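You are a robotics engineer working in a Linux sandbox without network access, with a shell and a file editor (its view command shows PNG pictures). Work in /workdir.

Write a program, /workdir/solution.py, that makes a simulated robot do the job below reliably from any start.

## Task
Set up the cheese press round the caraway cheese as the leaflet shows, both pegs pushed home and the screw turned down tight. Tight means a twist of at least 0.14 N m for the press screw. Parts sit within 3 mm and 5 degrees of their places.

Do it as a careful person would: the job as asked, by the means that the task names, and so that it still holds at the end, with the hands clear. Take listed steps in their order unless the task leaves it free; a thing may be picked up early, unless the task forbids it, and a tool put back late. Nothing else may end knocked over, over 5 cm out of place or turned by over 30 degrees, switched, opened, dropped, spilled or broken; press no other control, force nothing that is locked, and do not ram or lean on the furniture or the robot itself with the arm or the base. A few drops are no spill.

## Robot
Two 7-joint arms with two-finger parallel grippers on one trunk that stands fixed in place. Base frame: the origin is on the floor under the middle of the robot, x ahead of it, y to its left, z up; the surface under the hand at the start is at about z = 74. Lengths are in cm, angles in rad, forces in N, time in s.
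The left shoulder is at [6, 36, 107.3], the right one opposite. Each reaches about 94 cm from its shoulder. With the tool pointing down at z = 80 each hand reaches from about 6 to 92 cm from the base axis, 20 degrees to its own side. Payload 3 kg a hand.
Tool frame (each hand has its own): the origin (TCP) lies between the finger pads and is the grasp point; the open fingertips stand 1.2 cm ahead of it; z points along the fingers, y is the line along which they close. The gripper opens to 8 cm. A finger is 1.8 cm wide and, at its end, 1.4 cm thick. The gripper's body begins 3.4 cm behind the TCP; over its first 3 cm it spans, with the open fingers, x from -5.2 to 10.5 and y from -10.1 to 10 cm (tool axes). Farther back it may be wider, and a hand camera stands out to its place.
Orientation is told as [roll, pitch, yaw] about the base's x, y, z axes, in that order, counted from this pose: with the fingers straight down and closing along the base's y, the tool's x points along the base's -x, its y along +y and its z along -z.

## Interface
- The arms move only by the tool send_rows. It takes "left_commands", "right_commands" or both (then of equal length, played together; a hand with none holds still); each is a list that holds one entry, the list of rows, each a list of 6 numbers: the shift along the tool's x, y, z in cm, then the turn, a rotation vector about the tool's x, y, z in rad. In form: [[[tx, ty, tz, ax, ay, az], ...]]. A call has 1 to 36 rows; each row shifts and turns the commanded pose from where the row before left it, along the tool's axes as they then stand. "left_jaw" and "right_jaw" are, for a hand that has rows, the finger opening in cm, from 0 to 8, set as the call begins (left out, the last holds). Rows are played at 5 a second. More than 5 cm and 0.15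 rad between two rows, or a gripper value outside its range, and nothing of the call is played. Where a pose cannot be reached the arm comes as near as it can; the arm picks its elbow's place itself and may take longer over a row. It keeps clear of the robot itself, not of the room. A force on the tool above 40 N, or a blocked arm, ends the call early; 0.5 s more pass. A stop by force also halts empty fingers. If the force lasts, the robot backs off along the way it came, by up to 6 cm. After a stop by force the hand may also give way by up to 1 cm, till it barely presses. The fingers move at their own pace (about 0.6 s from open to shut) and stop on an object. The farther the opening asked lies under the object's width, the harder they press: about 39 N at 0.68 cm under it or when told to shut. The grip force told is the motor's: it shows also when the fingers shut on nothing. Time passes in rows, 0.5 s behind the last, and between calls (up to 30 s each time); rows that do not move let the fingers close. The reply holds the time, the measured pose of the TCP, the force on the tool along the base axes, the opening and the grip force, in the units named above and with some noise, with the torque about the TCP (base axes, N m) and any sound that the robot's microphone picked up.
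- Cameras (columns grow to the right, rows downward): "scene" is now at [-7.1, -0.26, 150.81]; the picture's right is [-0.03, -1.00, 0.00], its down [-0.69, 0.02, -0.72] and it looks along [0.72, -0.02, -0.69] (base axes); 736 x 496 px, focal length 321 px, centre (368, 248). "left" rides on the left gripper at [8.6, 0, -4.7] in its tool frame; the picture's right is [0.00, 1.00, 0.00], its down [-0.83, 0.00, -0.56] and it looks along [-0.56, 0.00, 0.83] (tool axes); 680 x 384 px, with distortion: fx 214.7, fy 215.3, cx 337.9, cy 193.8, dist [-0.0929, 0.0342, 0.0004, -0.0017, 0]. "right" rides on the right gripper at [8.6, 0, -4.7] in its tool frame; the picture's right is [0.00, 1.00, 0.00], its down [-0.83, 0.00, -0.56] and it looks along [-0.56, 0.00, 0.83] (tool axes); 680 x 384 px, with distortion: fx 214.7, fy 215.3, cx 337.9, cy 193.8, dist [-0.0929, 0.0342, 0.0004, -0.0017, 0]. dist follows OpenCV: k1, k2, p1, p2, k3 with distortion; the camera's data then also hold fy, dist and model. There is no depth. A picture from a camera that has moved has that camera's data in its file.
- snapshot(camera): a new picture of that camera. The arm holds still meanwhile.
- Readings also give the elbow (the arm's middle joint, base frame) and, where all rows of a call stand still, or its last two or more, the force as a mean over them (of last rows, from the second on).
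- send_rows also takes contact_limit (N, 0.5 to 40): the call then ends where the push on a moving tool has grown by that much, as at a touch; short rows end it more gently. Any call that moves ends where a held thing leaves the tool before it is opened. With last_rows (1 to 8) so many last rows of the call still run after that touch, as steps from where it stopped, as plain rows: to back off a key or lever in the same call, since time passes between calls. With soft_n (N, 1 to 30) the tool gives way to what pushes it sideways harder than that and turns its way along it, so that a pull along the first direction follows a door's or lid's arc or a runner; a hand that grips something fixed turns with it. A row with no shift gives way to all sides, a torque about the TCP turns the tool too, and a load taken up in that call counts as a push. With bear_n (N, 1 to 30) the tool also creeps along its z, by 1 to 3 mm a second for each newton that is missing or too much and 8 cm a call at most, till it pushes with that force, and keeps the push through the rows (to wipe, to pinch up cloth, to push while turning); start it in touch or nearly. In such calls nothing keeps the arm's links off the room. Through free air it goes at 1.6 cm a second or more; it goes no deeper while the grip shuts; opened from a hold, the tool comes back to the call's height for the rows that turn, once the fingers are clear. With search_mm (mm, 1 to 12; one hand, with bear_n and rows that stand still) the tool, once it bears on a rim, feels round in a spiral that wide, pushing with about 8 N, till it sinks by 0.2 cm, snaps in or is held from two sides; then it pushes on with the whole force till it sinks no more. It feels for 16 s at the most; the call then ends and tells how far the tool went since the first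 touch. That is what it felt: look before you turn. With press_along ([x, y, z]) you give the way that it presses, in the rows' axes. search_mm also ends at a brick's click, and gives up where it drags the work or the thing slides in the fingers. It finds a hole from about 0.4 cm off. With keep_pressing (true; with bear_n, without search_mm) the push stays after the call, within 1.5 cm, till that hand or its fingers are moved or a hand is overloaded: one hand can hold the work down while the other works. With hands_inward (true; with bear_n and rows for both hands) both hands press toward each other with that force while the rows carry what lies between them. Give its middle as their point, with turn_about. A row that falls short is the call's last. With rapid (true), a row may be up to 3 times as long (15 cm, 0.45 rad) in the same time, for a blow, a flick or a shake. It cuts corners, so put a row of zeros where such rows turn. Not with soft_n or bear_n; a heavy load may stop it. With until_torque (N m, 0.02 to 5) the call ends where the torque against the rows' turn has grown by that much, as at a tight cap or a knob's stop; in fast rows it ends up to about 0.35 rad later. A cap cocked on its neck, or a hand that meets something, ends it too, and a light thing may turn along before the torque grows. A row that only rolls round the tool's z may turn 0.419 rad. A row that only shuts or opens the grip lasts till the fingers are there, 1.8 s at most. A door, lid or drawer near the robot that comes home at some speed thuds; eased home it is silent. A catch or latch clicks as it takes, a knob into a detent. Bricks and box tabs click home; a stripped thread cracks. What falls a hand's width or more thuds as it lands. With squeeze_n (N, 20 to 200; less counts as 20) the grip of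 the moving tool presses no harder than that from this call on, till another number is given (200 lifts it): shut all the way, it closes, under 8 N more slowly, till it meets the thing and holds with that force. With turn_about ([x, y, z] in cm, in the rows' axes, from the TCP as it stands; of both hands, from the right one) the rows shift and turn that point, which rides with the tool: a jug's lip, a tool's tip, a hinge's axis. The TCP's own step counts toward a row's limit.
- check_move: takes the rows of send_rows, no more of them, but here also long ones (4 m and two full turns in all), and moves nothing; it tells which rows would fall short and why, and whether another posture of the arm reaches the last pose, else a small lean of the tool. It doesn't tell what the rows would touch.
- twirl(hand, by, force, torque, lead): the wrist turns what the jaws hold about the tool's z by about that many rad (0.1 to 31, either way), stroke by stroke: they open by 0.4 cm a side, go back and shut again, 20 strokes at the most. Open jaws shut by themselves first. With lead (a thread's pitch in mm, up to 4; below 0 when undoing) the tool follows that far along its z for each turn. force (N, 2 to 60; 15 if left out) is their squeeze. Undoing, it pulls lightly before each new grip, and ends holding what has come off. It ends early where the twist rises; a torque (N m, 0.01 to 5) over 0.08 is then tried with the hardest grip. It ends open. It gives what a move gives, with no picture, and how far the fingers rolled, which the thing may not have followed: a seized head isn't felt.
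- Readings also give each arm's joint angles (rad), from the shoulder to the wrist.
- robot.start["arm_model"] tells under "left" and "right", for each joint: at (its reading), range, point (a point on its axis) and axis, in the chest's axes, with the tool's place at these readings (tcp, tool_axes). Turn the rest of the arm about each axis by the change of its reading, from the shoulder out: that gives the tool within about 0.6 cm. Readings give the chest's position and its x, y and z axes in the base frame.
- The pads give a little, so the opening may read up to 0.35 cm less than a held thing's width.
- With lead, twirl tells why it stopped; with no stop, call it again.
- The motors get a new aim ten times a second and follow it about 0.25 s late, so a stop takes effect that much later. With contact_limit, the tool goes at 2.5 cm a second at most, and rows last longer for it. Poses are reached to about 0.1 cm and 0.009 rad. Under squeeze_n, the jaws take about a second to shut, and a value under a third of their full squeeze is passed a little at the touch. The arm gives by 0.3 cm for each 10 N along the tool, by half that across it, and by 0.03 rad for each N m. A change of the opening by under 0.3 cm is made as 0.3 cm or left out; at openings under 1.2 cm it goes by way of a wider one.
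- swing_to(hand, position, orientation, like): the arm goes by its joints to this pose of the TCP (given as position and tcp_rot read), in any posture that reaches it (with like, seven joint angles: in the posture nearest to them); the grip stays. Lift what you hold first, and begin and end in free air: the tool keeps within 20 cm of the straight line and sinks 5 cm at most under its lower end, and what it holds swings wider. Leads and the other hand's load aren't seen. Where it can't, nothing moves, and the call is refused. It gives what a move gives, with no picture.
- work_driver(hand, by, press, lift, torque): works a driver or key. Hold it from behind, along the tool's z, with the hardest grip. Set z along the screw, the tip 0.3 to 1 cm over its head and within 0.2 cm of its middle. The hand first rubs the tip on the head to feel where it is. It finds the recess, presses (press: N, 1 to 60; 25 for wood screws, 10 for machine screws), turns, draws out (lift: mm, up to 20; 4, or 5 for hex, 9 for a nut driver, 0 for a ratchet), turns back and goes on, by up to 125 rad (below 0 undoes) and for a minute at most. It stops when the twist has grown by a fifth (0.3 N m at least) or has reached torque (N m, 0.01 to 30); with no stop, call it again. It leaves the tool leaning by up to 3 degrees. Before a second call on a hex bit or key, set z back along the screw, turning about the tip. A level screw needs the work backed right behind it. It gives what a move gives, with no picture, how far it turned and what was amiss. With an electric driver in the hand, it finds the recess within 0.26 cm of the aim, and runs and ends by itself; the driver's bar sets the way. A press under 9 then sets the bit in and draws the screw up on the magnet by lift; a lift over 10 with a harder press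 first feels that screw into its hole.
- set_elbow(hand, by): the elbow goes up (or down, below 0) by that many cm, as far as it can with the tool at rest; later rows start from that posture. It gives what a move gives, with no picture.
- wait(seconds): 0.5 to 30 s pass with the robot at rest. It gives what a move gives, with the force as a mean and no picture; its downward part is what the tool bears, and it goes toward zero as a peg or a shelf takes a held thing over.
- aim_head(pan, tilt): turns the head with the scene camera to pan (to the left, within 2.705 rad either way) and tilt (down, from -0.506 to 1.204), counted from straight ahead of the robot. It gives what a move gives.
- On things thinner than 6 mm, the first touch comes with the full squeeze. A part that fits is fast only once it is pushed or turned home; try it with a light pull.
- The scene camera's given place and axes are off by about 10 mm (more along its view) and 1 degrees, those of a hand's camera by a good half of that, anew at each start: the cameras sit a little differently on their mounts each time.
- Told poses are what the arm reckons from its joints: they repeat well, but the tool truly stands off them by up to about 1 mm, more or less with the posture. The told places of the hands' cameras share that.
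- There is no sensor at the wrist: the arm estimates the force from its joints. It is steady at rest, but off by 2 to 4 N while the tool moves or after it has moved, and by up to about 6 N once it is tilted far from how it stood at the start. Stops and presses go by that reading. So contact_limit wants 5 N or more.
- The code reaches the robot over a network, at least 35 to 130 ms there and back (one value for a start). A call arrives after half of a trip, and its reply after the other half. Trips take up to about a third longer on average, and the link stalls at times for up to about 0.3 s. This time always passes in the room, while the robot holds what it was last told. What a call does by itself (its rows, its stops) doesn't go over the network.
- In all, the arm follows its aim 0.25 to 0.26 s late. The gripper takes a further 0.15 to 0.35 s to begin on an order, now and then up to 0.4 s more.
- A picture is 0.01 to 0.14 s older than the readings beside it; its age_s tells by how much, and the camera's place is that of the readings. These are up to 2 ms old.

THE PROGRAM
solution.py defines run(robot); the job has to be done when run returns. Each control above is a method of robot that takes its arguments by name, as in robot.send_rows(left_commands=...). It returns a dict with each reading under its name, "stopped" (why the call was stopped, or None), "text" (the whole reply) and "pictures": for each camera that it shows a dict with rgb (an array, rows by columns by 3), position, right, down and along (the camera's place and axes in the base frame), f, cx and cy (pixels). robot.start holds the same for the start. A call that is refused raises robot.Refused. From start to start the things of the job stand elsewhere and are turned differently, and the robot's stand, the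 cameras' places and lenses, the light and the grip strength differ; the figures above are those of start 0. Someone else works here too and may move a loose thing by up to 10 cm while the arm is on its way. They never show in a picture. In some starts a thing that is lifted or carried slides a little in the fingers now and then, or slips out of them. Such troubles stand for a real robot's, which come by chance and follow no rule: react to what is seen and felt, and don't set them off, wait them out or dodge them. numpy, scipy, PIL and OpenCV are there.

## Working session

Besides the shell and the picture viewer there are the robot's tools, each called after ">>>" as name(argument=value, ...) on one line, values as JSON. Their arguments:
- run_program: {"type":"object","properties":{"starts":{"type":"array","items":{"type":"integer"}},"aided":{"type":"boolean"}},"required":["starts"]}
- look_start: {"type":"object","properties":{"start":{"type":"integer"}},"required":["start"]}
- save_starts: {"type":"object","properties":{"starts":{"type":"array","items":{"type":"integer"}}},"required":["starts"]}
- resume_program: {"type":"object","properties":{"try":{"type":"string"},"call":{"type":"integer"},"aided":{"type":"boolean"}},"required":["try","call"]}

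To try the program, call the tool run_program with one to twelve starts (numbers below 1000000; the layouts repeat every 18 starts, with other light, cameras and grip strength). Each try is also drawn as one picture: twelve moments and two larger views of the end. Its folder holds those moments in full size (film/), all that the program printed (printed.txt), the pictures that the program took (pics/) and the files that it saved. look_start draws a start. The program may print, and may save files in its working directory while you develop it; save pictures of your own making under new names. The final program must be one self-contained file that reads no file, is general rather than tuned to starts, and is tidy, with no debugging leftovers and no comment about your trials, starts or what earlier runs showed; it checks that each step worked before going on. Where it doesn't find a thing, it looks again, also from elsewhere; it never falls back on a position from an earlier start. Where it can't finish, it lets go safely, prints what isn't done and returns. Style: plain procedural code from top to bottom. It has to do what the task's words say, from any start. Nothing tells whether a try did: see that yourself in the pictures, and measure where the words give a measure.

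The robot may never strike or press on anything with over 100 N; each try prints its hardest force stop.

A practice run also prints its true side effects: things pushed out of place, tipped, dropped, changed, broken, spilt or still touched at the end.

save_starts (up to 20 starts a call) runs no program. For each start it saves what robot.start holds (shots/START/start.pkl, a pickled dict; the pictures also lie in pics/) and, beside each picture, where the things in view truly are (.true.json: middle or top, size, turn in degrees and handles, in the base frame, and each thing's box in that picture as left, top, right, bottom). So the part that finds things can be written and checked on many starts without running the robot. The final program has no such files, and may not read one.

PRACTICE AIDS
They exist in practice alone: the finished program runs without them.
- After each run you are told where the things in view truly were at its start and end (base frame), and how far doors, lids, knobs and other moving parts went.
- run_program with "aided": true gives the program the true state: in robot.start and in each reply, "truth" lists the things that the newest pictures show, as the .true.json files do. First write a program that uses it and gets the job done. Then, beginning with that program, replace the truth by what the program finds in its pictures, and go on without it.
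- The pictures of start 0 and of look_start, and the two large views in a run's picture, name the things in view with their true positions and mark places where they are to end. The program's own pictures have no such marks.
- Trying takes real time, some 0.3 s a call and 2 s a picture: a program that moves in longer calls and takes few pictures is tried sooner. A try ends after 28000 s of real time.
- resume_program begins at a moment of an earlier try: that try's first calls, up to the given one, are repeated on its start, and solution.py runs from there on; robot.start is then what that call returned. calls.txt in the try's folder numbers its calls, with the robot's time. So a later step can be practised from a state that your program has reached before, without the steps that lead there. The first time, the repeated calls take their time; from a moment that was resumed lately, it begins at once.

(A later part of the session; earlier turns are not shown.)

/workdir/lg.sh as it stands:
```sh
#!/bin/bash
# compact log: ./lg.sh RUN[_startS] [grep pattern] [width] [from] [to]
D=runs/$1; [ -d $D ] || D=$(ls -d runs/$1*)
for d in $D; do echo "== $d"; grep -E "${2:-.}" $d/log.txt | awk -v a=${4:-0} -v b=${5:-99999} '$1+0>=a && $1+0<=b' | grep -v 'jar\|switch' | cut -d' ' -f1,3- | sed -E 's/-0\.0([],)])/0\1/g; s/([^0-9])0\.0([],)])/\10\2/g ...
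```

>>> run_program(starts=[27,30,35,23,38,22,36,19,24,34,43,21], aided=true)

```text
start 27: the program did not end by itself; ended at 59 s after 37 calls; force stops 0; side effects: none; picture: runs/031_start27/film.png
truly, at the start (base frame, cm): whey cup middle [76.3, -32.8, 75.5], turned 26.0 degrees; drain board middle [61.4, 29.5, 76.6], turned -90.0 degrees; press post middle [78.0, -10.5, 81.7], turned -90.0 degrees; press post middle [78.0, -17.0, 81.7], turned -90.0 degrees; caraway cheese middle [70.0, -13.0, 76.9], turned -90.0 degrees; pressing board middle [78.5, 29.5, 76.6], turned -90.0 degrees; press crossbar middle [71.0, 29.5, 76.9], turned -90.0 degrees; press peg middle [60.5, -11.0, 76.8], turned -90.0 degrees; press peg middle [60.5, -18.0, 76.8], turned -90.0 degrees; press screw middle [80.8, -21.6, 77.8], turned 158.0 degrees; cheese press base middle [66.9, 6.0, 78.2], turned -90.0 degrees; dark work board middle [69.0, 6.0, 75.9], turned -90.0 degrees
truly, at the end (base frame, cm): whey cup middle [76.3, -32.8, 75.5], turned 26.0 degrees; drain board middle [61.4, 29.5, 76.6], turned -90.0 degrees; press post middle [78.0, -10.5, 81.7], turned -90.0 degrees; press post middle [78.0, -17.0, 81.7], turned -90.0 degrees; caraway cheese middle [70.0, -13.0, 76.9], turned -90.0 degrees; pressing board middle [78.5, 29.5, 76.6], turned -90.0 degrees; press crossbar middle [71.0, 29.5, 76.9], turned -90.0 degrees; press peg middle [60.5, -11.0, 76.8], turned -90.0 degrees; press peg middle [60.5, -18.0, 76.8], turned -90.0 degrees; press screw middle [80.8, -21.6, 77.8], turned 158.0 degrees; cheese press base middle [66.9, 6.0, 78.2], turned -90.0 degrees; cheese press leaflet middle [95.5, -3.6, 87.3], turned -89.0 degrees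; dark work board middle [69.0, 6.0, 75.9], turned -90.0 degrees

start 30: the program ran to its end; ended at 915 s after 468 calls; force stops 0; side effects: none; picture: runs/031_start30/film.png
truly, at the start (base frame, cm): whey cup middle [65.0, -28.0, 76.7], turned -90.0 degrees; drain board middle [56.4, 24.5, 76.6], turned -90.0 degrees; press post middle [73.0, -15.5, 81.7], turned -90.0 degrees; press post middle [73.0, -22.0, 81.7], turned -90.0 degrees; caraway cheese middle [65.0, -18.0, 76.9], turned -90.0 degrees; pressing board middle [73.5, 24.5, 76.6], turned -90.0 degrees; press crossbar middle [66.0, 24.5, 76.9], turned -90.0 degrees; press peg middle [55.5, -16.0, 76.8], turned -90.0 degrees; press peg middle [55.5, -23.0, 76.8], turned -90.0 degrees; press screw middle [73.0, -29.0, 77.8], turned 0.0 degrees; cheese press base middle [61.9, 1.0, 78.2], turned -90.0 degrees; work kitchen light switch middle [90.1, 51.0, 110.0], turned to 14.0 degrees (shut 0.0, open 14.0); dark work board middle [64.0, 1.0, 75.9], turned -90.0 degrees
truly, at the end (base frame, cm): whey cup middle [58.3, 1.0, 78.3], turned -127.0 degrees; drain board middle [64.0, 0.9, 81.0], turned -90.0 degrees; press post middle [65.1, 8.9, 84.3], turned -91.0 degrees; press post middle [64.9, -7.1, 84.3], turned -90.0 degrees; caraway cheese middle [65.0, 0.8, 83.3], turned -91.0 degrees; pressing board middle [65.0, 1.0, 85.6], turned -92.0 degrees; press crossbar middle [65.0, 0.9, 87.9], turned -91.0 degrees; press peg middle [64.7, 9.0, 89.2], turned -92.0 degrees; press peg middle [64.4, -7.1, 89.2], turned -91.0 degrees; press screw middle [65.0, 0.9, 88.8], turned 103.0 degrees
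truly, parts that move: work kitchen light switch turns from 0 (shut) to 14 (open) degrees: 14 at the start, 14 to 14 on the way, 14 at the end; hall light switch turns from 0 (shut) to 14 (open) degrees: 14 at the start, 14 to 14 on the way, 14 at the end
The press is set up and tight.

start 35: the simulator could not run this start; take another

start 23: the simulator could not run this start; take another

start 38: the program ran to its end; ended at 922 s after 453 calls; force stops 0; side effects: none; picture: runs/031_start38/film.png
truly, at the start (base frame, cm): whey cup middle [73.3, -25.8, 76.1], turned -7.0 degrees; drain board middle [61.4, 34.5, 76.6], turned -90.0 degrees; press post middle [78.0, -5.5, 81.7], turned -90.0 degrees; press post middle [78.0, -12.0, 81.7], turned -90.0 degrees; caraway cheese middle [70.0, -8.0, 76.9], turned -90.0 degrees; pressing board middle [78.5, 34.5, 76.6], turned -90.0 degrees; press crossbar middle [71.0, 34.5, 76.9], turned -90.0 degrees; press peg middle [60.5, -6.0, 76.8], turned -90.0 degrees; press peg middle [60.5, -13.0, 76.8], turned -90.0 degrees; press screw middle [80.7, -17.2, 77.8], turned 137.0 degrees; cheese press base middle [66.9, 11.0, 78.2], turned -90.0 degrees; dark work board middle [69.0, 11.0, 75.9], turned -90.0 degrees; cheese press leaflet middle [95.3, 2.1, 87.3], turned -92.0 degrees
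truly, at the end (base frame, cm): whey cup middle [63.4, 11.0, 78.3], turned -46.0 degrees; drain board middle [69.0, 11.0, 81.0], turned -90.0 degrees; press post middle [70.1, 18.9, 84.3], turned -90.0 degrees; press post middle [70.0, 2.9, 84.3], turned -91.0 degrees; caraway cheese middle [70.0, 10.8, 83.3], turned -90.0 degrees; pressing board middle [70.2, 11.1, 85.6], turned -91.0 degrees; press crossbar middle [70.1, 11.0, 87.9], turned -91.0 degrees; press peg middle [69.7, 19.0, 89.2], turned -92.0 degrees; press peg middle [69.5, 3.0, 89.2], turned -93.0 degrees; press screw middle [70.1, 11.0, 88.8], turned -91.0 degrees
truly, parts that move: work kitchen light switch turns from 0 (shut) to 14 (open) degrees: 14 at the start, 14 to 14 on the way, 14 at the end; hall light switch turns from 0 (shut) to 14 (open) degrees: 14 at the start, 14 to 14 on the way, 14 at the end
cup: the cup is not where it was
The press is set up and tight.

start 22: the simulator could not run this start; take another

start 36: the program ran to its end; ended at 1470 s after 705 calls; force stops 0; side effects: none; picture: runs/031_start36/film.png
truly, at the start (base frame, cm): whey cup middle [65.0, -28.0, 76.7], turned -90.0 degrees; drain board middle [56.4, 24.5, 76.6], turned -90.0 degrees; press post middle [73.0, -15.5, 81.7], turned -90.0 degrees; press post middle [73.0, -22.0, 81.7], turned -90.0 degrees; caraway cheese middle [65.0, -18.0, 76.9], turned -90.0 degrees; pressing board middle [73.5, 24.5, 76.6], turned -90.0 degrees; press crossbar middle [66.0, 24.5, 76.9], turned -90.0 degrees; press peg middle [55.5, -16.0, 76.8], turned -90.0 degrees; press peg middle [55.5, -23.0, 76.8], turned -90.0 degrees; press screw middle [75.5, -38.1, 75.3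], turned 11.0 degrees; cheese press base middle [61.9, 1.0, 78.2], turned -90.0 degrees; dark work board middle [64.0, 1.0, 75.9], turned -90.0 degrees; cheese press leaflet middle [90.7, -10.6, 87.3], turned -91.0 degrees
truly, at the end (base frame, cm): whey cup middle [58.4, 1.1, 78.3], turned -121.0 degrees; drain board middle [64.0, 1.1, 81.0], turned -90.0 degrees; press post middle [65.1, 9.0, 84.3], turned -90.0 degrees; press post middle [65.1, -7.0, 84.3], turned -90.0 degrees; caraway cheese middle [65.0, 0.7, 83.3], turned -90.0 degrees; pressing board middle [65.2, 1.1, 85.6], turned -90.0 degrees; press crossbar middle [65.2, 1.0, 87.9], turned -90.0 degrees; press peg middle [64.7, 9.0, 89.2], turned -90.0 degrees; press peg middle [64.8, -7.1, 89.2], turned -89.0 degrees; press screw middle [64.8, 1.4, 90.0], turned -135.0 degrees
truly, parts that move: hall light switch turns from 0 (shut) to 14 (open) degrees: 14 at the start, 14 to 14 on the way, 14 at the end
screw: the fingers met something on their way to the screw
screw: the fingers met something on their way to the screw
screw: the fingers met something on their way to the screw
screw: the fingers met something on their way to the screw
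screw: the fingers met something on their way to the screw
screw: the fingers met something on their way to the screw
screw: the fingers met something on their way to the screw
screw: the fingers met something on their way to the screw
screw: the fingers met something on their way to the screw
screw: the fingers met something on their way to the screw
Giving up: the screw could not be fitted.
Not done: screw not in place, screw not tight.

start 19: the simulator could not run this start; take another

start 24: the program did not end by itself; ended at 62 s after 37 calls; force stops 0; side effects: none; picture: runs/031_start24/film.png
truly, at the start (base frame, cm): whey cup middle [75.0, -28.0, 76.7], turned -90.0 degrees; drain board middle [66.4, 24.5, 76.6], turned -90.0 degrees; press post middle [83.0, -15.5, 81.7], turned -90.0 degrees; press post middle [83.0, -22.0, 81.7], turned -90.0 degrees; caraway cheese middle [75.0, -18.0, 76.9], turned -90.0 degrees; pressing board middle [83.5, 24.5, 76.6], turned -90.0 degrees; press crossbar middle [76.0, 24.5, 76.9], turned -90.0 degrees; press peg middle [65.5, -16.0, 76.8], turned -90.0 degrees; press peg middle [65.5, -23.0, 76.8], turned -90.0 degrees; press screw middle [85.3, -36.1, 75.3], turned 55.0 degrees; cheese press base middle [71.9, 1.0, 78.2], turned -90.0 degrees; dark work board middle [74.0, 1.0, 75.9], turned -90.0 degrees
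truly, at the end (base frame, cm): whey cup middle [75.0, -28.0, 76.7], turned -90.0 degrees; drain board middle [66.4, 24.5, 76.6], turned -90.0 degrees; press post middle [83.0, -15.5, 81.7], turned -90.0 degrees; press post middle [83.0, -22.0, 81.7], turned -90.0 degrees; caraway cheese middle [75.0, -18.0, 76.9], turned -90.0 degrees; pressing board middle [83.5, 24.5, 76.6], turned -90.0 degrees; press crossbar middle [76.0, 24.5, 76.9], turned -90.0 degrees; press peg middle [65.5, -16.0, 76.8], turned -90.0 degrees; press peg middle [65.5, -23.0, 76.8], turned -90.0 degrees; press screw middle [85.3, -36.1, 75.3], turned 55.0 degrees; cheese press base middle [71.9, 1.0, 78.2], turned -90.0 degrees; dark work board middle [74.0, 1.0, 75.9], turned -90.0 degrees; cheese press leaflet middle [100.6, -4.1, 87.3], turned -88.0 degrees

start 34: the program ran to its end; ended at 862 s after 438 calls; force stops 0; side effects: none; picture: runs/031_start34/film.png
truly, at the start (base frame, cm): whey cup middle [70.0, -23.0, 76.7], turned -90.0 degrees; drain board middle [61.4, 29.5, 76.6], turned -90.0 degrees; press post middle [78.0, -10.5, 81.7], turned -90.0 degrees; press post middle [78.0, -17.0, 81.7], turned -90.0 degrees; caraway cheese middle [70.0, -13.0, 76.9], turned -90.0 degrees; pressing board middle [78.5, 29.5, 76.6], turned -90.0 degrees; press crossbar middle [71.0, 29.5, 76.9], turned -90.0 degrees; press peg middle [60.5, -11.0, 76.8], turned -90.0 degrees; press peg middle [60.5, -18.0, 76.8], turned -90.0 degrees; press screw middle [76.0, -29.7, 76.1], turned 35.0 degrees; cheese press base middle [66.9, 6.0, 78.2], turned -90.0 degrees; dark work board middle [69.0, 6.0, 75.9], turned -90.0 degrees; cheese press leaflet middle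 [95.8, 5.0, 87.3], turned -93.0 degrees
truly, at the end (base frame, cm): whey cup middle [63.3, 6.1, 78.3], turned -130.0 degrees; drain board middle [68.9, 6.0, 81.0], turned -90.0 degrees; press post middle [70.1, 13.9, 84.3], turned -90.0 degrees; press post middle [69.9, -2.1, 84.3], turned -90.0 degrees; caraway cheese middle [70.1, 6.0, 83.3], turned -90.0 degrees; pressing board middle [70.0, 6.0, 85.6], turned -91.0 degrees; press crossbar middle [70.0, 6.0, 87.9], turned -91.0 degrees; press peg middle [69.7, 13.9, 89.2], turned -92.0 degrees; press peg middle [69.4, -2.1, 89.2], turned -91.0 degrees; press screw middle [70.0, 6.0, 88.8], turned 88.0 degrees
truly, parts that move: hall light switch turns from 0 (shut) to 14 (open) degrees: 14 at the start, 14 to 14 on the way, 14 at the end
The press is set up and tight.

start 43: the simulator could not run this start; take another

start 21: the program ran to its end; ended at 942 s after 472 calls; force stops 0; side effects: none; picture: runs/031_start21/film.png
truly, at the start (base frame, cm): whey cup middle [65.0, -18.0, 76.7], turned -90.0 degrees; drain board middle [56.4, 34.5, 76.6], turned -90.0 degrees; press post middle [73.0, -5.5, 81.7], turned -90.0 degrees; press post middle [73.0, -12.0, 81.7], turned -90.0 degrees; caraway cheese middle [65.0, -8.0, 76.9], turned -90.0 degrees; pressing board middle [73.5, 34.5, 76.6], turned -90.0 degrees; press crossbar middle [66.0, 34.5, 76.9], turned -90.0 degrees; press peg middle [55.5, -6.0, 76.8], turned -90.0 degrees; press peg middle [55.5, -13.0, 76.8], turned -90.0 degrees; press screw middle [75.0, -24.5, 76.4], turned -3.0 degrees; cheese press base middle [61.9, 11.0, 78.2], turned -90.0 degrees; dark work board middle [64.0, 11.0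, 75.9], turned -90.0 degrees; cheese press leaflet middle [90.4, 4.7, 87.3], turned -90.0 degrees
truly, at the end (base frame, cm): whey cup middle [58.2, 11.0, 78.3], turned -131.0 degrees; drain board middle [64.0, 11.0, 81.0], turned -91.0 degrees; press post middle [65.1, 19.0, 84.3], turned -91.0 degrees; press post middle [65.0, 2.9, 84.3], turned -90.0 degrees; caraway cheese middle [65.1, 11.0, 83.3], turned -90.0 degrees; pressing board middle [65.1, 11.0, 85.6], turned -91.0 degrees; press crossbar middle [65.1, 11.0, 87.9], turned -91.0 degrees; press peg middle [64.8, 19.0, 89.2], turned -92.0 degrees; press peg middle [64.5, 3.0, 89.2], turned -91.0 degrees; press screw middle [65.1, 11.0, 88.8], turned 90.0 degrees; cheese press base middle [62.0, 11.0, 78.2], turned -90.0 degrees
truly, parts that move: work kitchen light switch turns from 0 (shut) to 14 (open) degrees: 14 at the start, 14 to 14 on the way, 14 at the end; hall light switch turns from 0 (shut) to 14 (open) degrees: 14 at the start, 14 to 14 on the way, 14 at the end
The press is set up and tight.
```

```bash
cd /workdir; free -m; cat /sys/fs/cgroup/memory.max /sys/fs/cgroup/memory.peak /sys/fs/cgroup/memory.events 2>/dev/null | xargs; ls -la runs/031_start27 runs/031_start24 | head -24; cat runs/031_start27/printed.txt runs/031_start27/log.txt | head; tail -2 runs/031_start27/calls.txt; ls -d runs/031*; df -h /workdir | tail -1; ps aux --sort=-rss | head -4 | cut -c1-140
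```

```text
               total        used        free      shared  buff/cache   available
Mem:            3984         288        3761          13         119        3696
Swap:              0           0           0

runs/031_start24:
total 1680
drwxr-xr-x  4 agent agent    4096 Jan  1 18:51 .
drwxr-xr-x 79 agent agent    4096 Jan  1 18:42 ..
-rw-r--r--  1 agent agent     711 Jan  1  1970 calls.txt
drwxr-xr-x  2 agent agent    4096 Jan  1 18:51 film
-rw-r--r--  1 agent agent 1618326 Jan  1  1970 film.png
-rw-r--r--  1 agent agent       0 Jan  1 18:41 log.txt
drwxr-xr-x  2 agent agent    4096 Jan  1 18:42 pics
-rw-r--r--  1 agent agent       0 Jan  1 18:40 printed.txt
-rw-r--r--  1 agent agent   77324 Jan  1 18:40 solution.py

runs/031_start27:
total 1628
drwxr-xr-x  4 agent agent    4096 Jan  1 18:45 .
drwxr-xr-x 79 agent agent    4096 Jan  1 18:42 ..
-rw-r--r--  1 agent agent     710 Jan  1  1970 calls.txt
drwxr-xr-x  2 agent agent    4096 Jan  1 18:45 film
-rw-r--r--  1 agent agent 1565776 Jan  1  1970 film.png
-rw-r--r--  1 agent agent       0 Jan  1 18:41 log.txt
drwxr-xr-x  2 agent agent    4096 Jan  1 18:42 pics
-rw-r--r--  1 agent agent       0 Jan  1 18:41 printed.txt
-rw-r--r--  1 agent agent   77324 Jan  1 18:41 solution.py
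36 58.8 s send_rows
37 58.9 s snapshot
runs/031_start19
runs/031_start21
runs/031_start22
runs/031_start23
runs/031_start24
runs/031_start27
runs/031_start30
runs/031_start34
runs/031_start35
runs/031_start36
runs/031_start38
runs/031_start43
/dev/vda        252G  6.8G   75G   9% /
USER       PID %CPU %MEM    VSZ   RSS TTY      STAT START   TIME COMMAND
root         1  0.2  0.3  66060 13876 ?        S<Ll 00:35   3:05 /process_api --firecracker-init --addr 0.0.0.0:2024 --max-ws-buffer-size 32
agent    28662  0.0  0.1   7112  4236 ?        R    19:38   0:00 ps aux --sort=-rss
```

```bash
cd /workdir && ./lg.sh 031_start36 'screw|RECOVER|inspect|push|held|stop' 150 280 480 | head -50; ./lg.sh 031 'inspect che|inspect cup.*dra|truth cara' 230 | sed -E 's/cup.*che\[/che[/; s/cro\[[^]]*\]//'
```

```text
== runs/031_start36
280 held .81 [-.03,.01,-.02,0,.02,.01]
284 held .74 [-.07,0,.02,0,-.01,0]
307 inspect peg[.07,-.06,.01]
314 held .81 [-.02,.01,0,0,0,0]
318 held .81 [-.04,0,.02,0,-.01,0]
340 inspect peg[.04,-.08,.0]
340 PLAN screw [('right',6.7,5.0,60)]
346 truth press screw [10.48,-39.05,4.14] (11.0,103)
346 held .75 [-.04,-.01,-.01,0,.01,0]
350 truth press screw [-.02,.15,16.94] (-150.0,1)
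350 held .8 [-.03,0,0,0,.02,0]
351 push short -.29 [.03,-.05,-.29] [-1.0,-1.0,3.0]
355 truth press screw [-.22,.35,14.84] (-142.0,13)
359 inspect scr?[.1,.04,.02]
366 inspect scr?[.17,.11,.02]
374 found screw [-.26,.3,14.82] [-.19,.1,.98]
374 PLAN screw [('left',1.7,1.4,0)]
377 stop row 12 (left hand)
378 stop row 4 (left hand)
378 RECOVER the fingers met something on their way to the screw
383 truth press screw [-.22,.35,14.84] (-138.0,16)
387 inspect scr?[.1,.13,.01]
395 found screw [-.3,.33,14.75] [-.2,.15,.97]
395 PLAN screw [('left',1.7,1.4,0)]
398 stop row 10 (left hand)
399 stop row 3 (left hand)
399 RECOVER the fingers met something on their way to the screw
404 truth press screw [-.32,.45,14.84] (-136.0,19)
408 inspect scr?[.01,-.05,.02]
416 found screw [-.32,.41,14.76] [-.21,.22,.95]
416 PLAN screw [('left',1.7,1.4,0)]
419 stop row 11 (left hand)
420 stop row 3 (left hand)
420 RECOVER the fingers met something on their way to the screw
461 inspect scr?[.02,-.04,.02]
469 found screw [-.29,.44,14.81] [-.23,.22,.95]
469 PLAN screw [('left',1.7,1.4,0)]
472 stop row 10 (left hand)
473 stop row 3 (left hand)
473 RECOVER the fingers met something on their way to the screw
== runs/031_start19
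== runs/031_start21
124 truth caraway cheese [-.03,-18.99,5.7] (-90.0,0)
128 truth caraway cheese [-.03,.01,9.2] (-90.0,3)
133 truth caraway cheese [.07,.11,8.1] (-90.0,0)
137 inspect che[.08,.07,.02]
469 inspect che[.07,.11,.01]  peg[.08,-.05,.02] peg[.09,.06,.01] scr[.03,.01,.0]
== runs/031_start22
== runs/031_start23
== runs/031_start24
== runs/031_start27
== runs/031_start30
124 truth caraway cheese [-.13,-18.92,5.77] (-90.0,0)
128 truth caraway cheese [-.03,-.12,9.27] (-90.0,1)
134 truth caraway cheese [-.03,-.12,8.17] (-90.0,0)
138 inspect che[.14,.07,.01]
464 inspect che[.09,.05,.01]  peg[.09,-.07,.03] peg[.09,.07,.02] scr[.03,.02,.01]
== runs/031_start34
125 truth caraway cheese [-.02,-19.1,5.69] (-90.0,0)
129 truth caraway cheese [.08,.1,9.09] (-90.0,3)
134 truth caraway cheese [-.02,.1,8.09] (-90.0,0)
138 inspect che[.06,.08,.02]
434 inspect che[.05,.05,.0]  peg[.04,-.04,.03] peg[.1,.07,.0] scr[.04,-.06,.0]
== runs/031_start35
== runs/031_start36
123 truth caraway cheese [-.02,-18.95,5.74] (-90.0,0)
127 truth caraway cheese [-.02,.05,9.34] (-90.0,2)
129 truth caraway cheese [-.02,-.25,9.14] (-90.0,3)
131 truth caraway cheese [-.02,.65,8.74] (-90.0,3)
133 truth caraway cheese [.08,-.15,9.54] (-90.0,1)
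140 truth caraway cheese [.08,-.35,8.14] (-90.0,0)
144 inspect che[.37,.04,.02]
150 truth caraway cheese [.08,-.35,8.94] (-90.0,0)
164 inspect che[.3,.07,.02]
174 truth caraway cheese [-.02,-.15,9.14] (-90.0,1)
186 inspect che[.32,.04,.02]
206 inspect che[.28,.05,.02]
218 truth caraway cheese [-.02,-.25,8.84] (-90.0,9)
220 truth caraway cheese [-.02,-.05,9.34] (-90.0,0)
226 truth caraway cheese [-.02,-.15,8.14] (-90.0,0)
230 inspect che[.23,.05,.02]
== runs/031_start38
143 truth caraway cheese [-.02,-18.99,5.69] (-90.0,0)
147 truth caraway cheese [-24.22,-7.99,2.69] (180.0,2)
153 truth caraway cheese [-24.12,-8.09,.49] (180.0,0)
165 truth caraway cheese [-24.12,-8.09,4.49] (180.0,0)
170 truth caraway cheese [.08,-.09,9.19] (-90.0,1)
176 truth caraway cheese [-.02,-.09,8.09] (-90.0,0)
180 inspect che[.14,.07,.02]
450 inspect che[.12,.07,.01]  peg[.09,-.02,.03] peg[.1,.03,.03] scr[.01,.05,.01]
== runs/031_start43
```

```bash
cd /workdir && ls && cat mk.sh && wc -l src/*
```

```text
__pycache__
ba.py
base_dev.py
cal12.npy
cal12_0.npy
dev_hooks.py
dims.json
dims0.json
dv.py
ed.py
fitdims.py
lg.sh
lib.py
mk.sh
pics
rp.py
runs
shots
solution.py
src
start0
sv.py
t_base.py
t_bear.py
t_cal.py
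t_cal0.py
t_call.py
t_col.py
t_edge.py
t_field.py
t_find.py
t_fing.py
t_fix.py
t_g.py
t_h.py
t_hole.py
t_hole_new.py
t_insp.py
t_lay.py
t_lid.py
t_pad.py
t_pad2.py
t_pad3.py
t_pad4.py
t_pad5.py
t_peg.py
t_peg2.py
t_pegcal.py
t_plan.py
t_post.py
t_scr.py
t_search.py
t_surv.py
t_time.py
t_watch.py
t_why.py
tab.py
tr.py
tri.py
up.py
v
x1.py
x1.txt
#!/bin/bash
# ./mk.sh | ./mk.sh final | ./mk.sh resume RUN SNAPSHOT [python run after the restore]
cd /workdir
if [ "$1" = final ]; then cat src/[0-9]*.py > solution.py; else cat src/[0-9]*.py dev_hooks.py > solution.py; fi
if [ "$1" = resume ]; then python - "$2" "$3" "$4" >> solution.py <<'P'
import sys,pickle,glob,base64
R={e['n']:e for e in pickle.load(open(sorted(glob.glob(f'runs/{sys.argv[1]}*/rec.pkl'))[0],'rb'))}
st=dict(R[int(sys.argv[2])]['reply']['state']); st.pop('reading')
print(f"import base64\ndef survey():\n    _N[0]={int(sys.argv[2])}; _restore(pickle.loads(base64.b64decode({base64.b64encode(pickle.dumps(st))!r})))\n    exec({sys.argv[3]!r}, globals())")
P
fi
python -m py_compile solution.py && wc -l solution.py
  172 src/10_geom.py
   16 src/15_robot.py
   49 src/20_models.py
   83 src/25_parts.py
  148 src/30_vision.py
  170 src/35_search.py
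  121 src/40_motion.py
  108 src/45_plan.py
  165 src/50_look.py
  151 src/60_handle.py
  207 src/70_job.py
  126 src/80_screw.py
   25 src/90_run.py
  110 src/old_10_geom.txt
   88 src/old_30_vision.txt
   38 src/proto_motion.py
 1777 total
```

```bash
cd /workdir && cat src/10_* src/15_* src/20_* src/25_*
```

```text
"""Sets up the cheese press: finds the parts with the hand cameras and fits them in the leaflet's order."""
from contextlib import suppress
from itertools import product

import cv2
import numpy as np
from scipy.ndimage import map_coordinates
from scipy.spatial import ConvexHull
from scipy.spatial.transform import Rotation


class Record:
    def __init__(self, **fields):
        self.__dict__.update(fields)


class Mishap(Exception):
    """Something went otherwise than planned; it can be tried again."""


class Stuck(Exception):
    """The job can't be finished."""


# ---------------------------------------------------------------- poses (4 x 4, cm)

X, Y, Z = np.eye(3)
norm = np.linalg.norm


def frame(t=(0, 0, 0), R=None):
    T = np.eye(4)
    T[:3, 3] = t
    if R is not None:
        T[:3, :3] = R
    return T


def shift(x=0.0, y=0.0, z=0.0):
    return frame((x, y, z))


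def turn(axis, angle):
    return frame(R=Rotation.from_rotvec(np.asarray(axis, float) * angle).as_matrix())


def twist(d):
    return frame(d[:3], Rotation.from_rotvec(d[3:]).as_matrix())


def untwist(T):
    return np.r_[T[:3, 3], Rotation.from_matrix(T[:3, :3]).as_rotvec()]


def inv(T):
    return frame(-T[:3, :3].T @ T[:3, 3], T[:3, :3].T)


def place(T, points):
    return np.asarray(points, float) @ T[:3, :3].T + T[:3, 3]


def unit(v):
    return v / np.maximum(norm(v, axis=-1, keepdims=True), 1e-9)


def dot(a, b):
    return (a * b).sum(-1)


def angle_between(a, b):
    return float(np.arccos(np.clip(unit(a) @ unit(b), -1, 1)))


def heading(v):
    return float(np.arctan2(v[1], v[0]))


def wrap(angle):
    return (angle + np.pi) % (2 * np.pi) - np.pi


# ---------------------------------------------------------------- shapes


def box(x0, x1, y0, y1, z0, z1):
    return np.array([[x, y, z] for x in (x0, x1) for y in (y0, y1) for z in (z0, z1)], float)


def circle(radius, z, x=0.0, y=0.0, sides=24):
    a = np.arange(sides) * 2 * np.pi / sides
    return np.c_[x + radius * np.cos(a), y + radius * np.sin(a), np.full(sides, z)]


def oblong(half_x, half_y, z, x=0.0, y=0.0):
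    return np.array([[x + a * half_x, y + b * half_y, z] for a, b in ((1, 1), (-1, 1), (-1, -1), (1, -1))])


def prism(outline, half_y):
    return np.array([[x, y, z] for x, z in outline for y in (-half_y, half_y)])


def lathe(profile, x=0.0, y=0.0):
    return np.vstack([circle(r, z, x, y) for r, z in profile])


def thinned(points, spacing):
    return points[np.unique(np.round(points / spacing), axis=0, return_index=True)[1]]


def make_shape(solids, rims=(), spacing=0.2):
    """A body of convex solids, with its edges sampled. Rims are further edges, each (loop, face normal)."""
    edges, planes = [], []
    for corners in solids:
        hull = ConvexHull(corners)
        planes.append(np.unique(hull.equations.round(5), axis=0))
        for i, neighbours in enumerate(hull.neighbors):
            for k, j in enumerate(neighbours):
                n1, n2 = hull.equations[i, :3], hull.equations[j, :3]
                if j > i and n1 @ n2 < 0.9999:
                    edges.append((*corners[np.delete(hull.simplices[i], k)], n1, n2, n1 @ n2 < 0.6))
    for loop, normal in rims:
        edges += [(a, b, normal, normal, True) for a, b in zip(loop, np.roll(loop, 1, 0))]
    return shape_of(planes, np.vstack(solids), *sampled(edges, spacing))


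def sampled(edges, spacing):
    """Points along edges, each edge given by its ends, the normals of its two faces, and whether it is sharp."""
    samples = []
    for a, b, n1, n2, sharp in edges:
        count = max(1, int(norm(b - a) / spacing))
        samples += [(a + (b - a) * (i + 0.5) / count, (b - a) / count, n1, n2, sharp) for i in range(count)]
    return map(np.array, zip(*samples))


def shape_of(planes, corners, points, along, n1, n2, sharp):
    middle = (corners.min(0) + corners.max(0)) / 2
    return Record(planes=planes, corners=corners, points=points, along=along, n1=n1, n2=n2, sharp=sharp, middle=middle,
                  radius=norm(corners - middle, axis=1).max(), probes=thinned(np.vstack([corners, points]), 0.5))


def joined(bodies):
    """One shape of several bodies, each a (shape, pose)."""
    parts = [(place(T, s.corners), place(T, s.points), *(v @ T[:3, :3].T for v in (s.along, s.n1, s.n2)), s.sharp)
             for s, T in bodies]
    return shape_of([p @ inv(T) for s, T in bodies for p in s.planes], *map(np.concatenate, zip(*parts)))


def distance(shape, points):
    """Signed distance of points, given in the shape's frame; too short rather than too long."""
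    return np.min([(points @ p[:, :3].T + p[:, 3]).max(1) for p in shape.planes], axis=0)


def within(points, bodies, margin):
    """Which points lie inside one of the bodies, each a (shape, pose) grown by margin."""
    inside = np.zeros(len(points), bool)
    for shape, T in bodies:
        local = place(inv(T), points)
        near = np.flatnonzero(norm(local - shape.middle, axis=1) < shape.radius + margin)
        inside[near] |= distance(shape, local[near]) < margin
    return inside


def gap(moving, standing, enough=1.5):
    """Least distance between two groups of (shape, pose), told up to enough."""
    for shape, T in moving:
        for other, U in standing:
            there = inv(U) @ T
            if distance(other, place(there, [shape.middle]))[0] - shape.radius < enough:
                enough = min(enough, distance(other, place(there, shape.probes)).min(),
                             distance(shape, place(inv(there), other.probes)).min())
    return enough


# ---------------------------------------------------------------- the robot

HANDS = ("left", "right")
DOWN = frame(R=np.diag([-1.0, 1.0, -1.0]))
SIDE = {"left": 1, "right": -1}
SHOULDER = {"left": np.array([6, 36, 107.3]), "right": np.array([6, -36, 107.3])}
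UPPER_ARM, FOREARM, FOREARM_CRANK, FLANGE, WRIST_OFFSET = 32.65, 39.25, 0.212, 21.0, 8.8
MOST_FOLD = 47.0
MID_SPIN, HALF_SPIN = {"left": -0.785, "right": 0.785}, 2.86
PARKED = {"left": shift(40, 38, 103) @ DOWN, "right": shift(40, -38, 103) @ DOWN}
MOUNT = shift(8.6, 0, -4.7) @ turn(Y, -0.596) @ turn(Z, np.pi / 2)
MOUNT_SPREAD = (0.01, 0.01, 0.01, 0.015, 0.015, 0.015)

arms = Record(robot=None, reading=None, mount={}, balance={})


def rounded(radius, height, edge):
    return [(radius - edge, 0), (radius - 0.3 * edge, 0.3 * edge), (radius, edge), (radius, height - edge),
            (radius - 0.3 * edge, height - 0.3 * edge), (radius - edge, height)]


# Tool frame. A finger's pad lies in y = 0.
FINGER = make_shape([box(-0.95, 0.95, 0, 1.45, -1.0, 1.2),
                     np.vstack([oblong(1.0, 0.7, -0.8, 0, 0.8), oblong(1.2, 1.0, -2.6, 0, 1.7),
                                oblong(1.2, 1.3, -3.5, 0, 1.5)])])
PAD = box(-0.954, 0.954, 4.35, 4.882, -0.537, 0.893)  # of the wide open hand; four of its edges show clearly
PADS = shape_of([], PAD, *sampled([(side * (0.88 * PAD[i] + 0.12 * PAD[j]), side * (0.12 * PAD[i] + 0.88 * PAD[j]), X, X, True)
                                   for i, j in ((6, 7), (2, 6), (5, 7), (0, 2)) for side in ((1, 1, 1), (1, -1, 1))], 0.08))
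PALM = make_shape([box(-2.1, 2.1, -10.2, 10.2, -10, -3.4), box(-5.3, -2, -1.9, 1.9, -9.3, -5.3),
                   prism([(7.6, -6.3), (9.8, -5.0), (11.2, -6.9), (8.9, -8.4)], 1.6),
                   prism([(2, -10.5), (2, -9.3), (8, -6.8), (8.5, -7.8)], 0.7),
                   box(-5, 5, -5, 5, -24, -10)], spacing=0.5)

# Each part's frame has its origin at its lower end; the part goes into its seat along -z.
BASE = make_shape([box(-3.6, 3.58, -11, 11, 0, 5.19), box(-9.79, -3.6, -11, 11, 0, 1.56),
                   *[lathe([(0.35, 5.19), (0.35, 5.75), (0.15, 6.0)], 0, y) for y in (5.2, -5.2)]],
                  [(oblong(0.73, 0.96, 5.19, 0, y), Z) for y in (8, -8)]
                  + [(circle(r, 2.08, -6.73), Z) for r in (2.33, 2.77)])
CUP = make_shape([lathe([(2.13, 0), (2.51, 3.03)])])
DRAIN = make_shape([box(-2.89, 2.89, -6.2, 6.2, 0, 1.17), box(-4.98, -2.89, -0.99, 0.99, 0, 0.93)],
                   [(circle(0.46, 1.17, 0, y), Z) for y in (5.2, -5.2)])
POST = make_shape([box(-0.63, 0.63, -0.87, 0.87, 0, 2.5), box(-1.17, 1.17, -1.17, 1.17, 2.5, 9.1),
                   box(-0.63, 0.63, -0.87, 0.87, 9.1, 12.78)],
                  [(circle(0.43, s * 0.63, 0, 11.38)[:, [2, 0, 1]], s * X) for s in (1, -1)])
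CHEESE = make_shape([np.vstack([lathe(rounded(1.3, 3.4, 0.52), s * x, y)
                                for s in (1, -1) for x, y in ((1.55, 3.4), (0.165, -3.4))])])
LID = make_shape([box(-2.89, 2.89, -10.4, 10.4, 0, 1.17)], [(oblong(1.34, 1.34, 1.17, 0, y), Z) for y in (8, -8)])
BAR = make_shape([box(-1.79, 1.79, -10.4, 10.4, 0, 1.77)],
                 [(oblong(0.74, 0.98, 1.77, 0, y), Z) for y in (8, -8)] + [(circle(0.81, 1.77), Z)])
PEG = make_shape([lathe([(0.17, 0), (0.385, 0.5), (0.385, 4.42)]), lathe([(0.695, 4.42), (0.695, 5.85), (0.55, 6)])])
SCREW = make_shape([lathe([(0.45, 0), (0.7, 0.3), (0.7, 2.6)]), lathe([(1.17, 2.6), (1.17, 3.2)]),
                    np.vstack([box(-2.45, 2.45, -0.46, 0.46, 3.44, 4.96), box(-2.21, 2.21, -0.7, 0.7, 3.44, 4.96),
                               box(-2.21, 2.21, -0.46, 0.46, 3.2, 5.2)])])

HOLE, BORE = (0, 0, 11.38), (0, 0, 1.77)

# The work board, its rack, battens and cradles, and the table, in the frame of the base that is held on it.
BOARD = make_shape([box(-15, 13, -35, 35, -1.2, 0)], spacing=50)
CRADLE = [box(-9.4, -6.5, -0.85, -0.5, 0, 1.7), box(-9.4, -6.5, 0.5, 0.85, 0, 1.7), box(-12.2, -11.4, -0.45, 0.45, 0, 0.9)]
FIXTURES = make_shape([box(6, 10, -32.5, -14, 0, 2.6), box(-10.8, 4.6, -12, 12, 0, 0.7),
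                       *(piece + y * Y for piece in CRADLE for y in (-17, -24))], spacing=0.5)
TABLE = make_shape([box(-45, 30, -60, 60, -9, -1.2)], spacing=50)
LEAFLET = make_shape([np.vstack([oblong(10, 21, 0, 10), oblong(3.3, 21, 26.5, 16.7)])], spacing=0.5)

# Colours as they look when the base's wood is balanced to BASE_COLOUR. The last group is the background.
WOOD, WHITE, RED = range(3)
BASE_COLOUR = np.array([180, 132, 80])
PALETTE = [[(175, 130, 82), (124, 86, 47), (212, 175, 124), (205, 190, 135), (84, 60, 32)],
           [(215, 200, 175), (235, 232, 225), (114, 108, 107), (95, 87, 77)],
           [(138, 81, 66), (135, 66, 46), (90, 40, 28)],
           [(70, 48, 35), (89, 69, 59), (105, 88, 82), (120, 135, 110), (70, 84, 62), (28, 22, 18)]]

SAME = np.eye(4)
HALF_TURN = [SAME, turn(Z, np.pi)]
ALL_ROUND = [turn(Z, a) for a in np.arange(24) * np.pi / 12]
ON_SIDE, UPSIDE_DOWN = turn(X, np.pi / 2), turn(X, np.pi)

# Variants of taking or leaving a part: a turn of the part, a skew of the hand that the closing fingers put right, a cost.
PLAIN = [(SAME, SAME, 0)]
SKEWED = PLAIN + [(SAME, turn(axis, a), 1.0) for axis in (X, Z) for a in (-0.2, 0.2)]
SPUN = PLAIN + [(turn(Z, a), SAME, 2.5) for a in np.arange(1, 6) * np.pi / 6]
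PLAYS = (1.6, 1.1, 0.7)
PAD_SPOTS = [(x, z) for x in (0, -0.5, 0.5) for z in (0, 0.45, 0.75)] + [(0, 0.95)]


def about(z, axis, angle):
    return shift(z=z) @ turn(axis, angle) @ shift(z=-z)


def fingers_at(T, width):
    return [(FINGER, T @ turn(Z, side) @ shift(y=width / 2)) for side in (0, np.pi)]


def hand_at(T, width):
    return [(PALM, T), *fingers_at(T, width)]


def make_grips(shape, sites, most_lean):
    """Tool poses in a part's frame. A site is a point, the axis along which the fingers close, the width and a cost."""
    grips = []
    for point, closing, width, cost in sites:
        outline = np.vstack([place(T, body.corners) for body, T in hand_at(SAME, width + PLAYS[-1])])
        for lean, side, (x, z) in product(np.radians(range(-most_lean, most_lean + 1, 10)), HALF_TURN, PAD_SPOTS):
            T = frame(point, np.c_[np.cross(Z, closing), closing, -Z]) @ turn(Y, lean) @ side @ shift(-x, 0, -z)
            if gap(fingers_at(T, width), [(shape, SAME)]) > -0.15 and gap([(PALM, T)], [(shape, SAME)]) > 0.4:
                grips.append(Record(pose=T, width=width, outline=outline, cost=cost + 0.8 * x ** 2 + z ** 3))
    return grips


def make_kind(shape, colour, sites=(), steady=(SAME,), unsteady=(), turns=(SAME,), likes=(), sway=1.0, patch=None):
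    """What there is to know about a sort of part.

    steady, unsteady: the ways it can lie. turns: turns that leave it the same.
    likes: turns after which it looks much the same. patch: the piece of it that has the colour."""
    patch, rests = patch or shape, [*steady, *unsteady]
    points = np.random.default_rng(0).uniform(patch.corners.min(0) - 1, patch.corners.max(0) + 1, (20000, 3))
    depth = distance(patch, points)
    halo = points[(depth > 0.4) & (depth < 0.9)][:160]
    outward = unit(np.array([distance(patch, halo + 0.01 * e) - distance(patch, halo) for e in (X, Y, Z)]).T)
    return Record(shape=shape, colour=colour, steady=steady, rests=rests, turns=turns, likes=likes, sway=sway,
                  takings=SKEWED if shape.radius < 4.2 else PLAIN, leavings=SPUN if shape is SCREW else PLAIN,
                  grips=make_grips(shape, sites, 170 if unsteady else 40),
                  spread=np.array([1, 1, 1, 0.3 * sway + 0.0005, 0.3 * sway + 0.0005, 0.3]),
                  core=points[depth < -0.1][:80], halo=halo, outward=outward, middle=patch.middle)


KINDS = {
    "base": make_kind(BASE, WOOD, sway=0),
    "leaflet": make_kind(LEAFLET, WHITE, sway=0, patch=make_shape([box(0.2, 1.4, -21, 21, 0, 0.8)])),
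    "cup": make_kind(CUP, WHITE, [((0, 0, 2.5), Y, 5.0, 0)], [SAME, turn(X, 1.45)], [SAME, UPSIDE_DOWN], ALL_ROUND,
                     [about(1.5, axis, a) for axis in (X, Y) for a in (-0.6, 0.6, np.pi)]),
    "drain board": make_kind(DRAIN, WOOD, [((0, y, 1.0), X, 5.78, 0) for y in (-2.5, 2.5)], likes=[turn(Z, np.pi)]),
    "post": make_kind(POST, WOOD, [((0, 0, 11.2), Y, 1.74, 0), ((0, 0, 11.2), X, 1.26, 0.3),
                                   ((0, 0, 7.8), Y, 2.34, 0), ((0, 0, 7.8), X, 2.34, 0)],
                      [ON_SIDE, turn(Y, np.pi / 2)], [SAME], HALF_TURN,
                      [about(5.8, X, np.pi)] + [turn(Z, a * np.pi / 4) for a in (1, 2, 3)]),
    "cheese": make_kind(CHEESE, WHITE, [((0, y, 2.4), X, 4.8 + 0.4 * y, 0.1 * (y - 0.5) ** 2) for y in (0.5, -0.3, -1)]),
    "pressing board": make_kind(LID, WOOD, [((0, 0, 1.0), X, 5.78, 0)], turns=HALF_TURN),
    "crossbar": make_kind(BAR, WOOD, [((0, 0, 1.2), X, 3.58, 0)], turns=HALF_TURN),
    "peg": make_kind(PEG, RED, [((0, 0, 5.3), Y, 1.39, 0)], [turn(X, 1.5)], [ON_SIDE], ALL_ROUND, [about(3, X, np.pi)]),
    "screw": make_kind(SCREW, RED, [((0, 0, 4.3), Y, 1.4, 0), ((0, 0, 4.2), X, 5.0, 0.3),
                                    ((0, 0, 1.4), X, 1.4, 0.5), ((0, 0, 2.2), X, 2.35, 1.0)],
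                       [turn(X, 1.8)], [SAME, UPSIDE_DOWN], HALF_TURN),
}

CELL = 0.45
```

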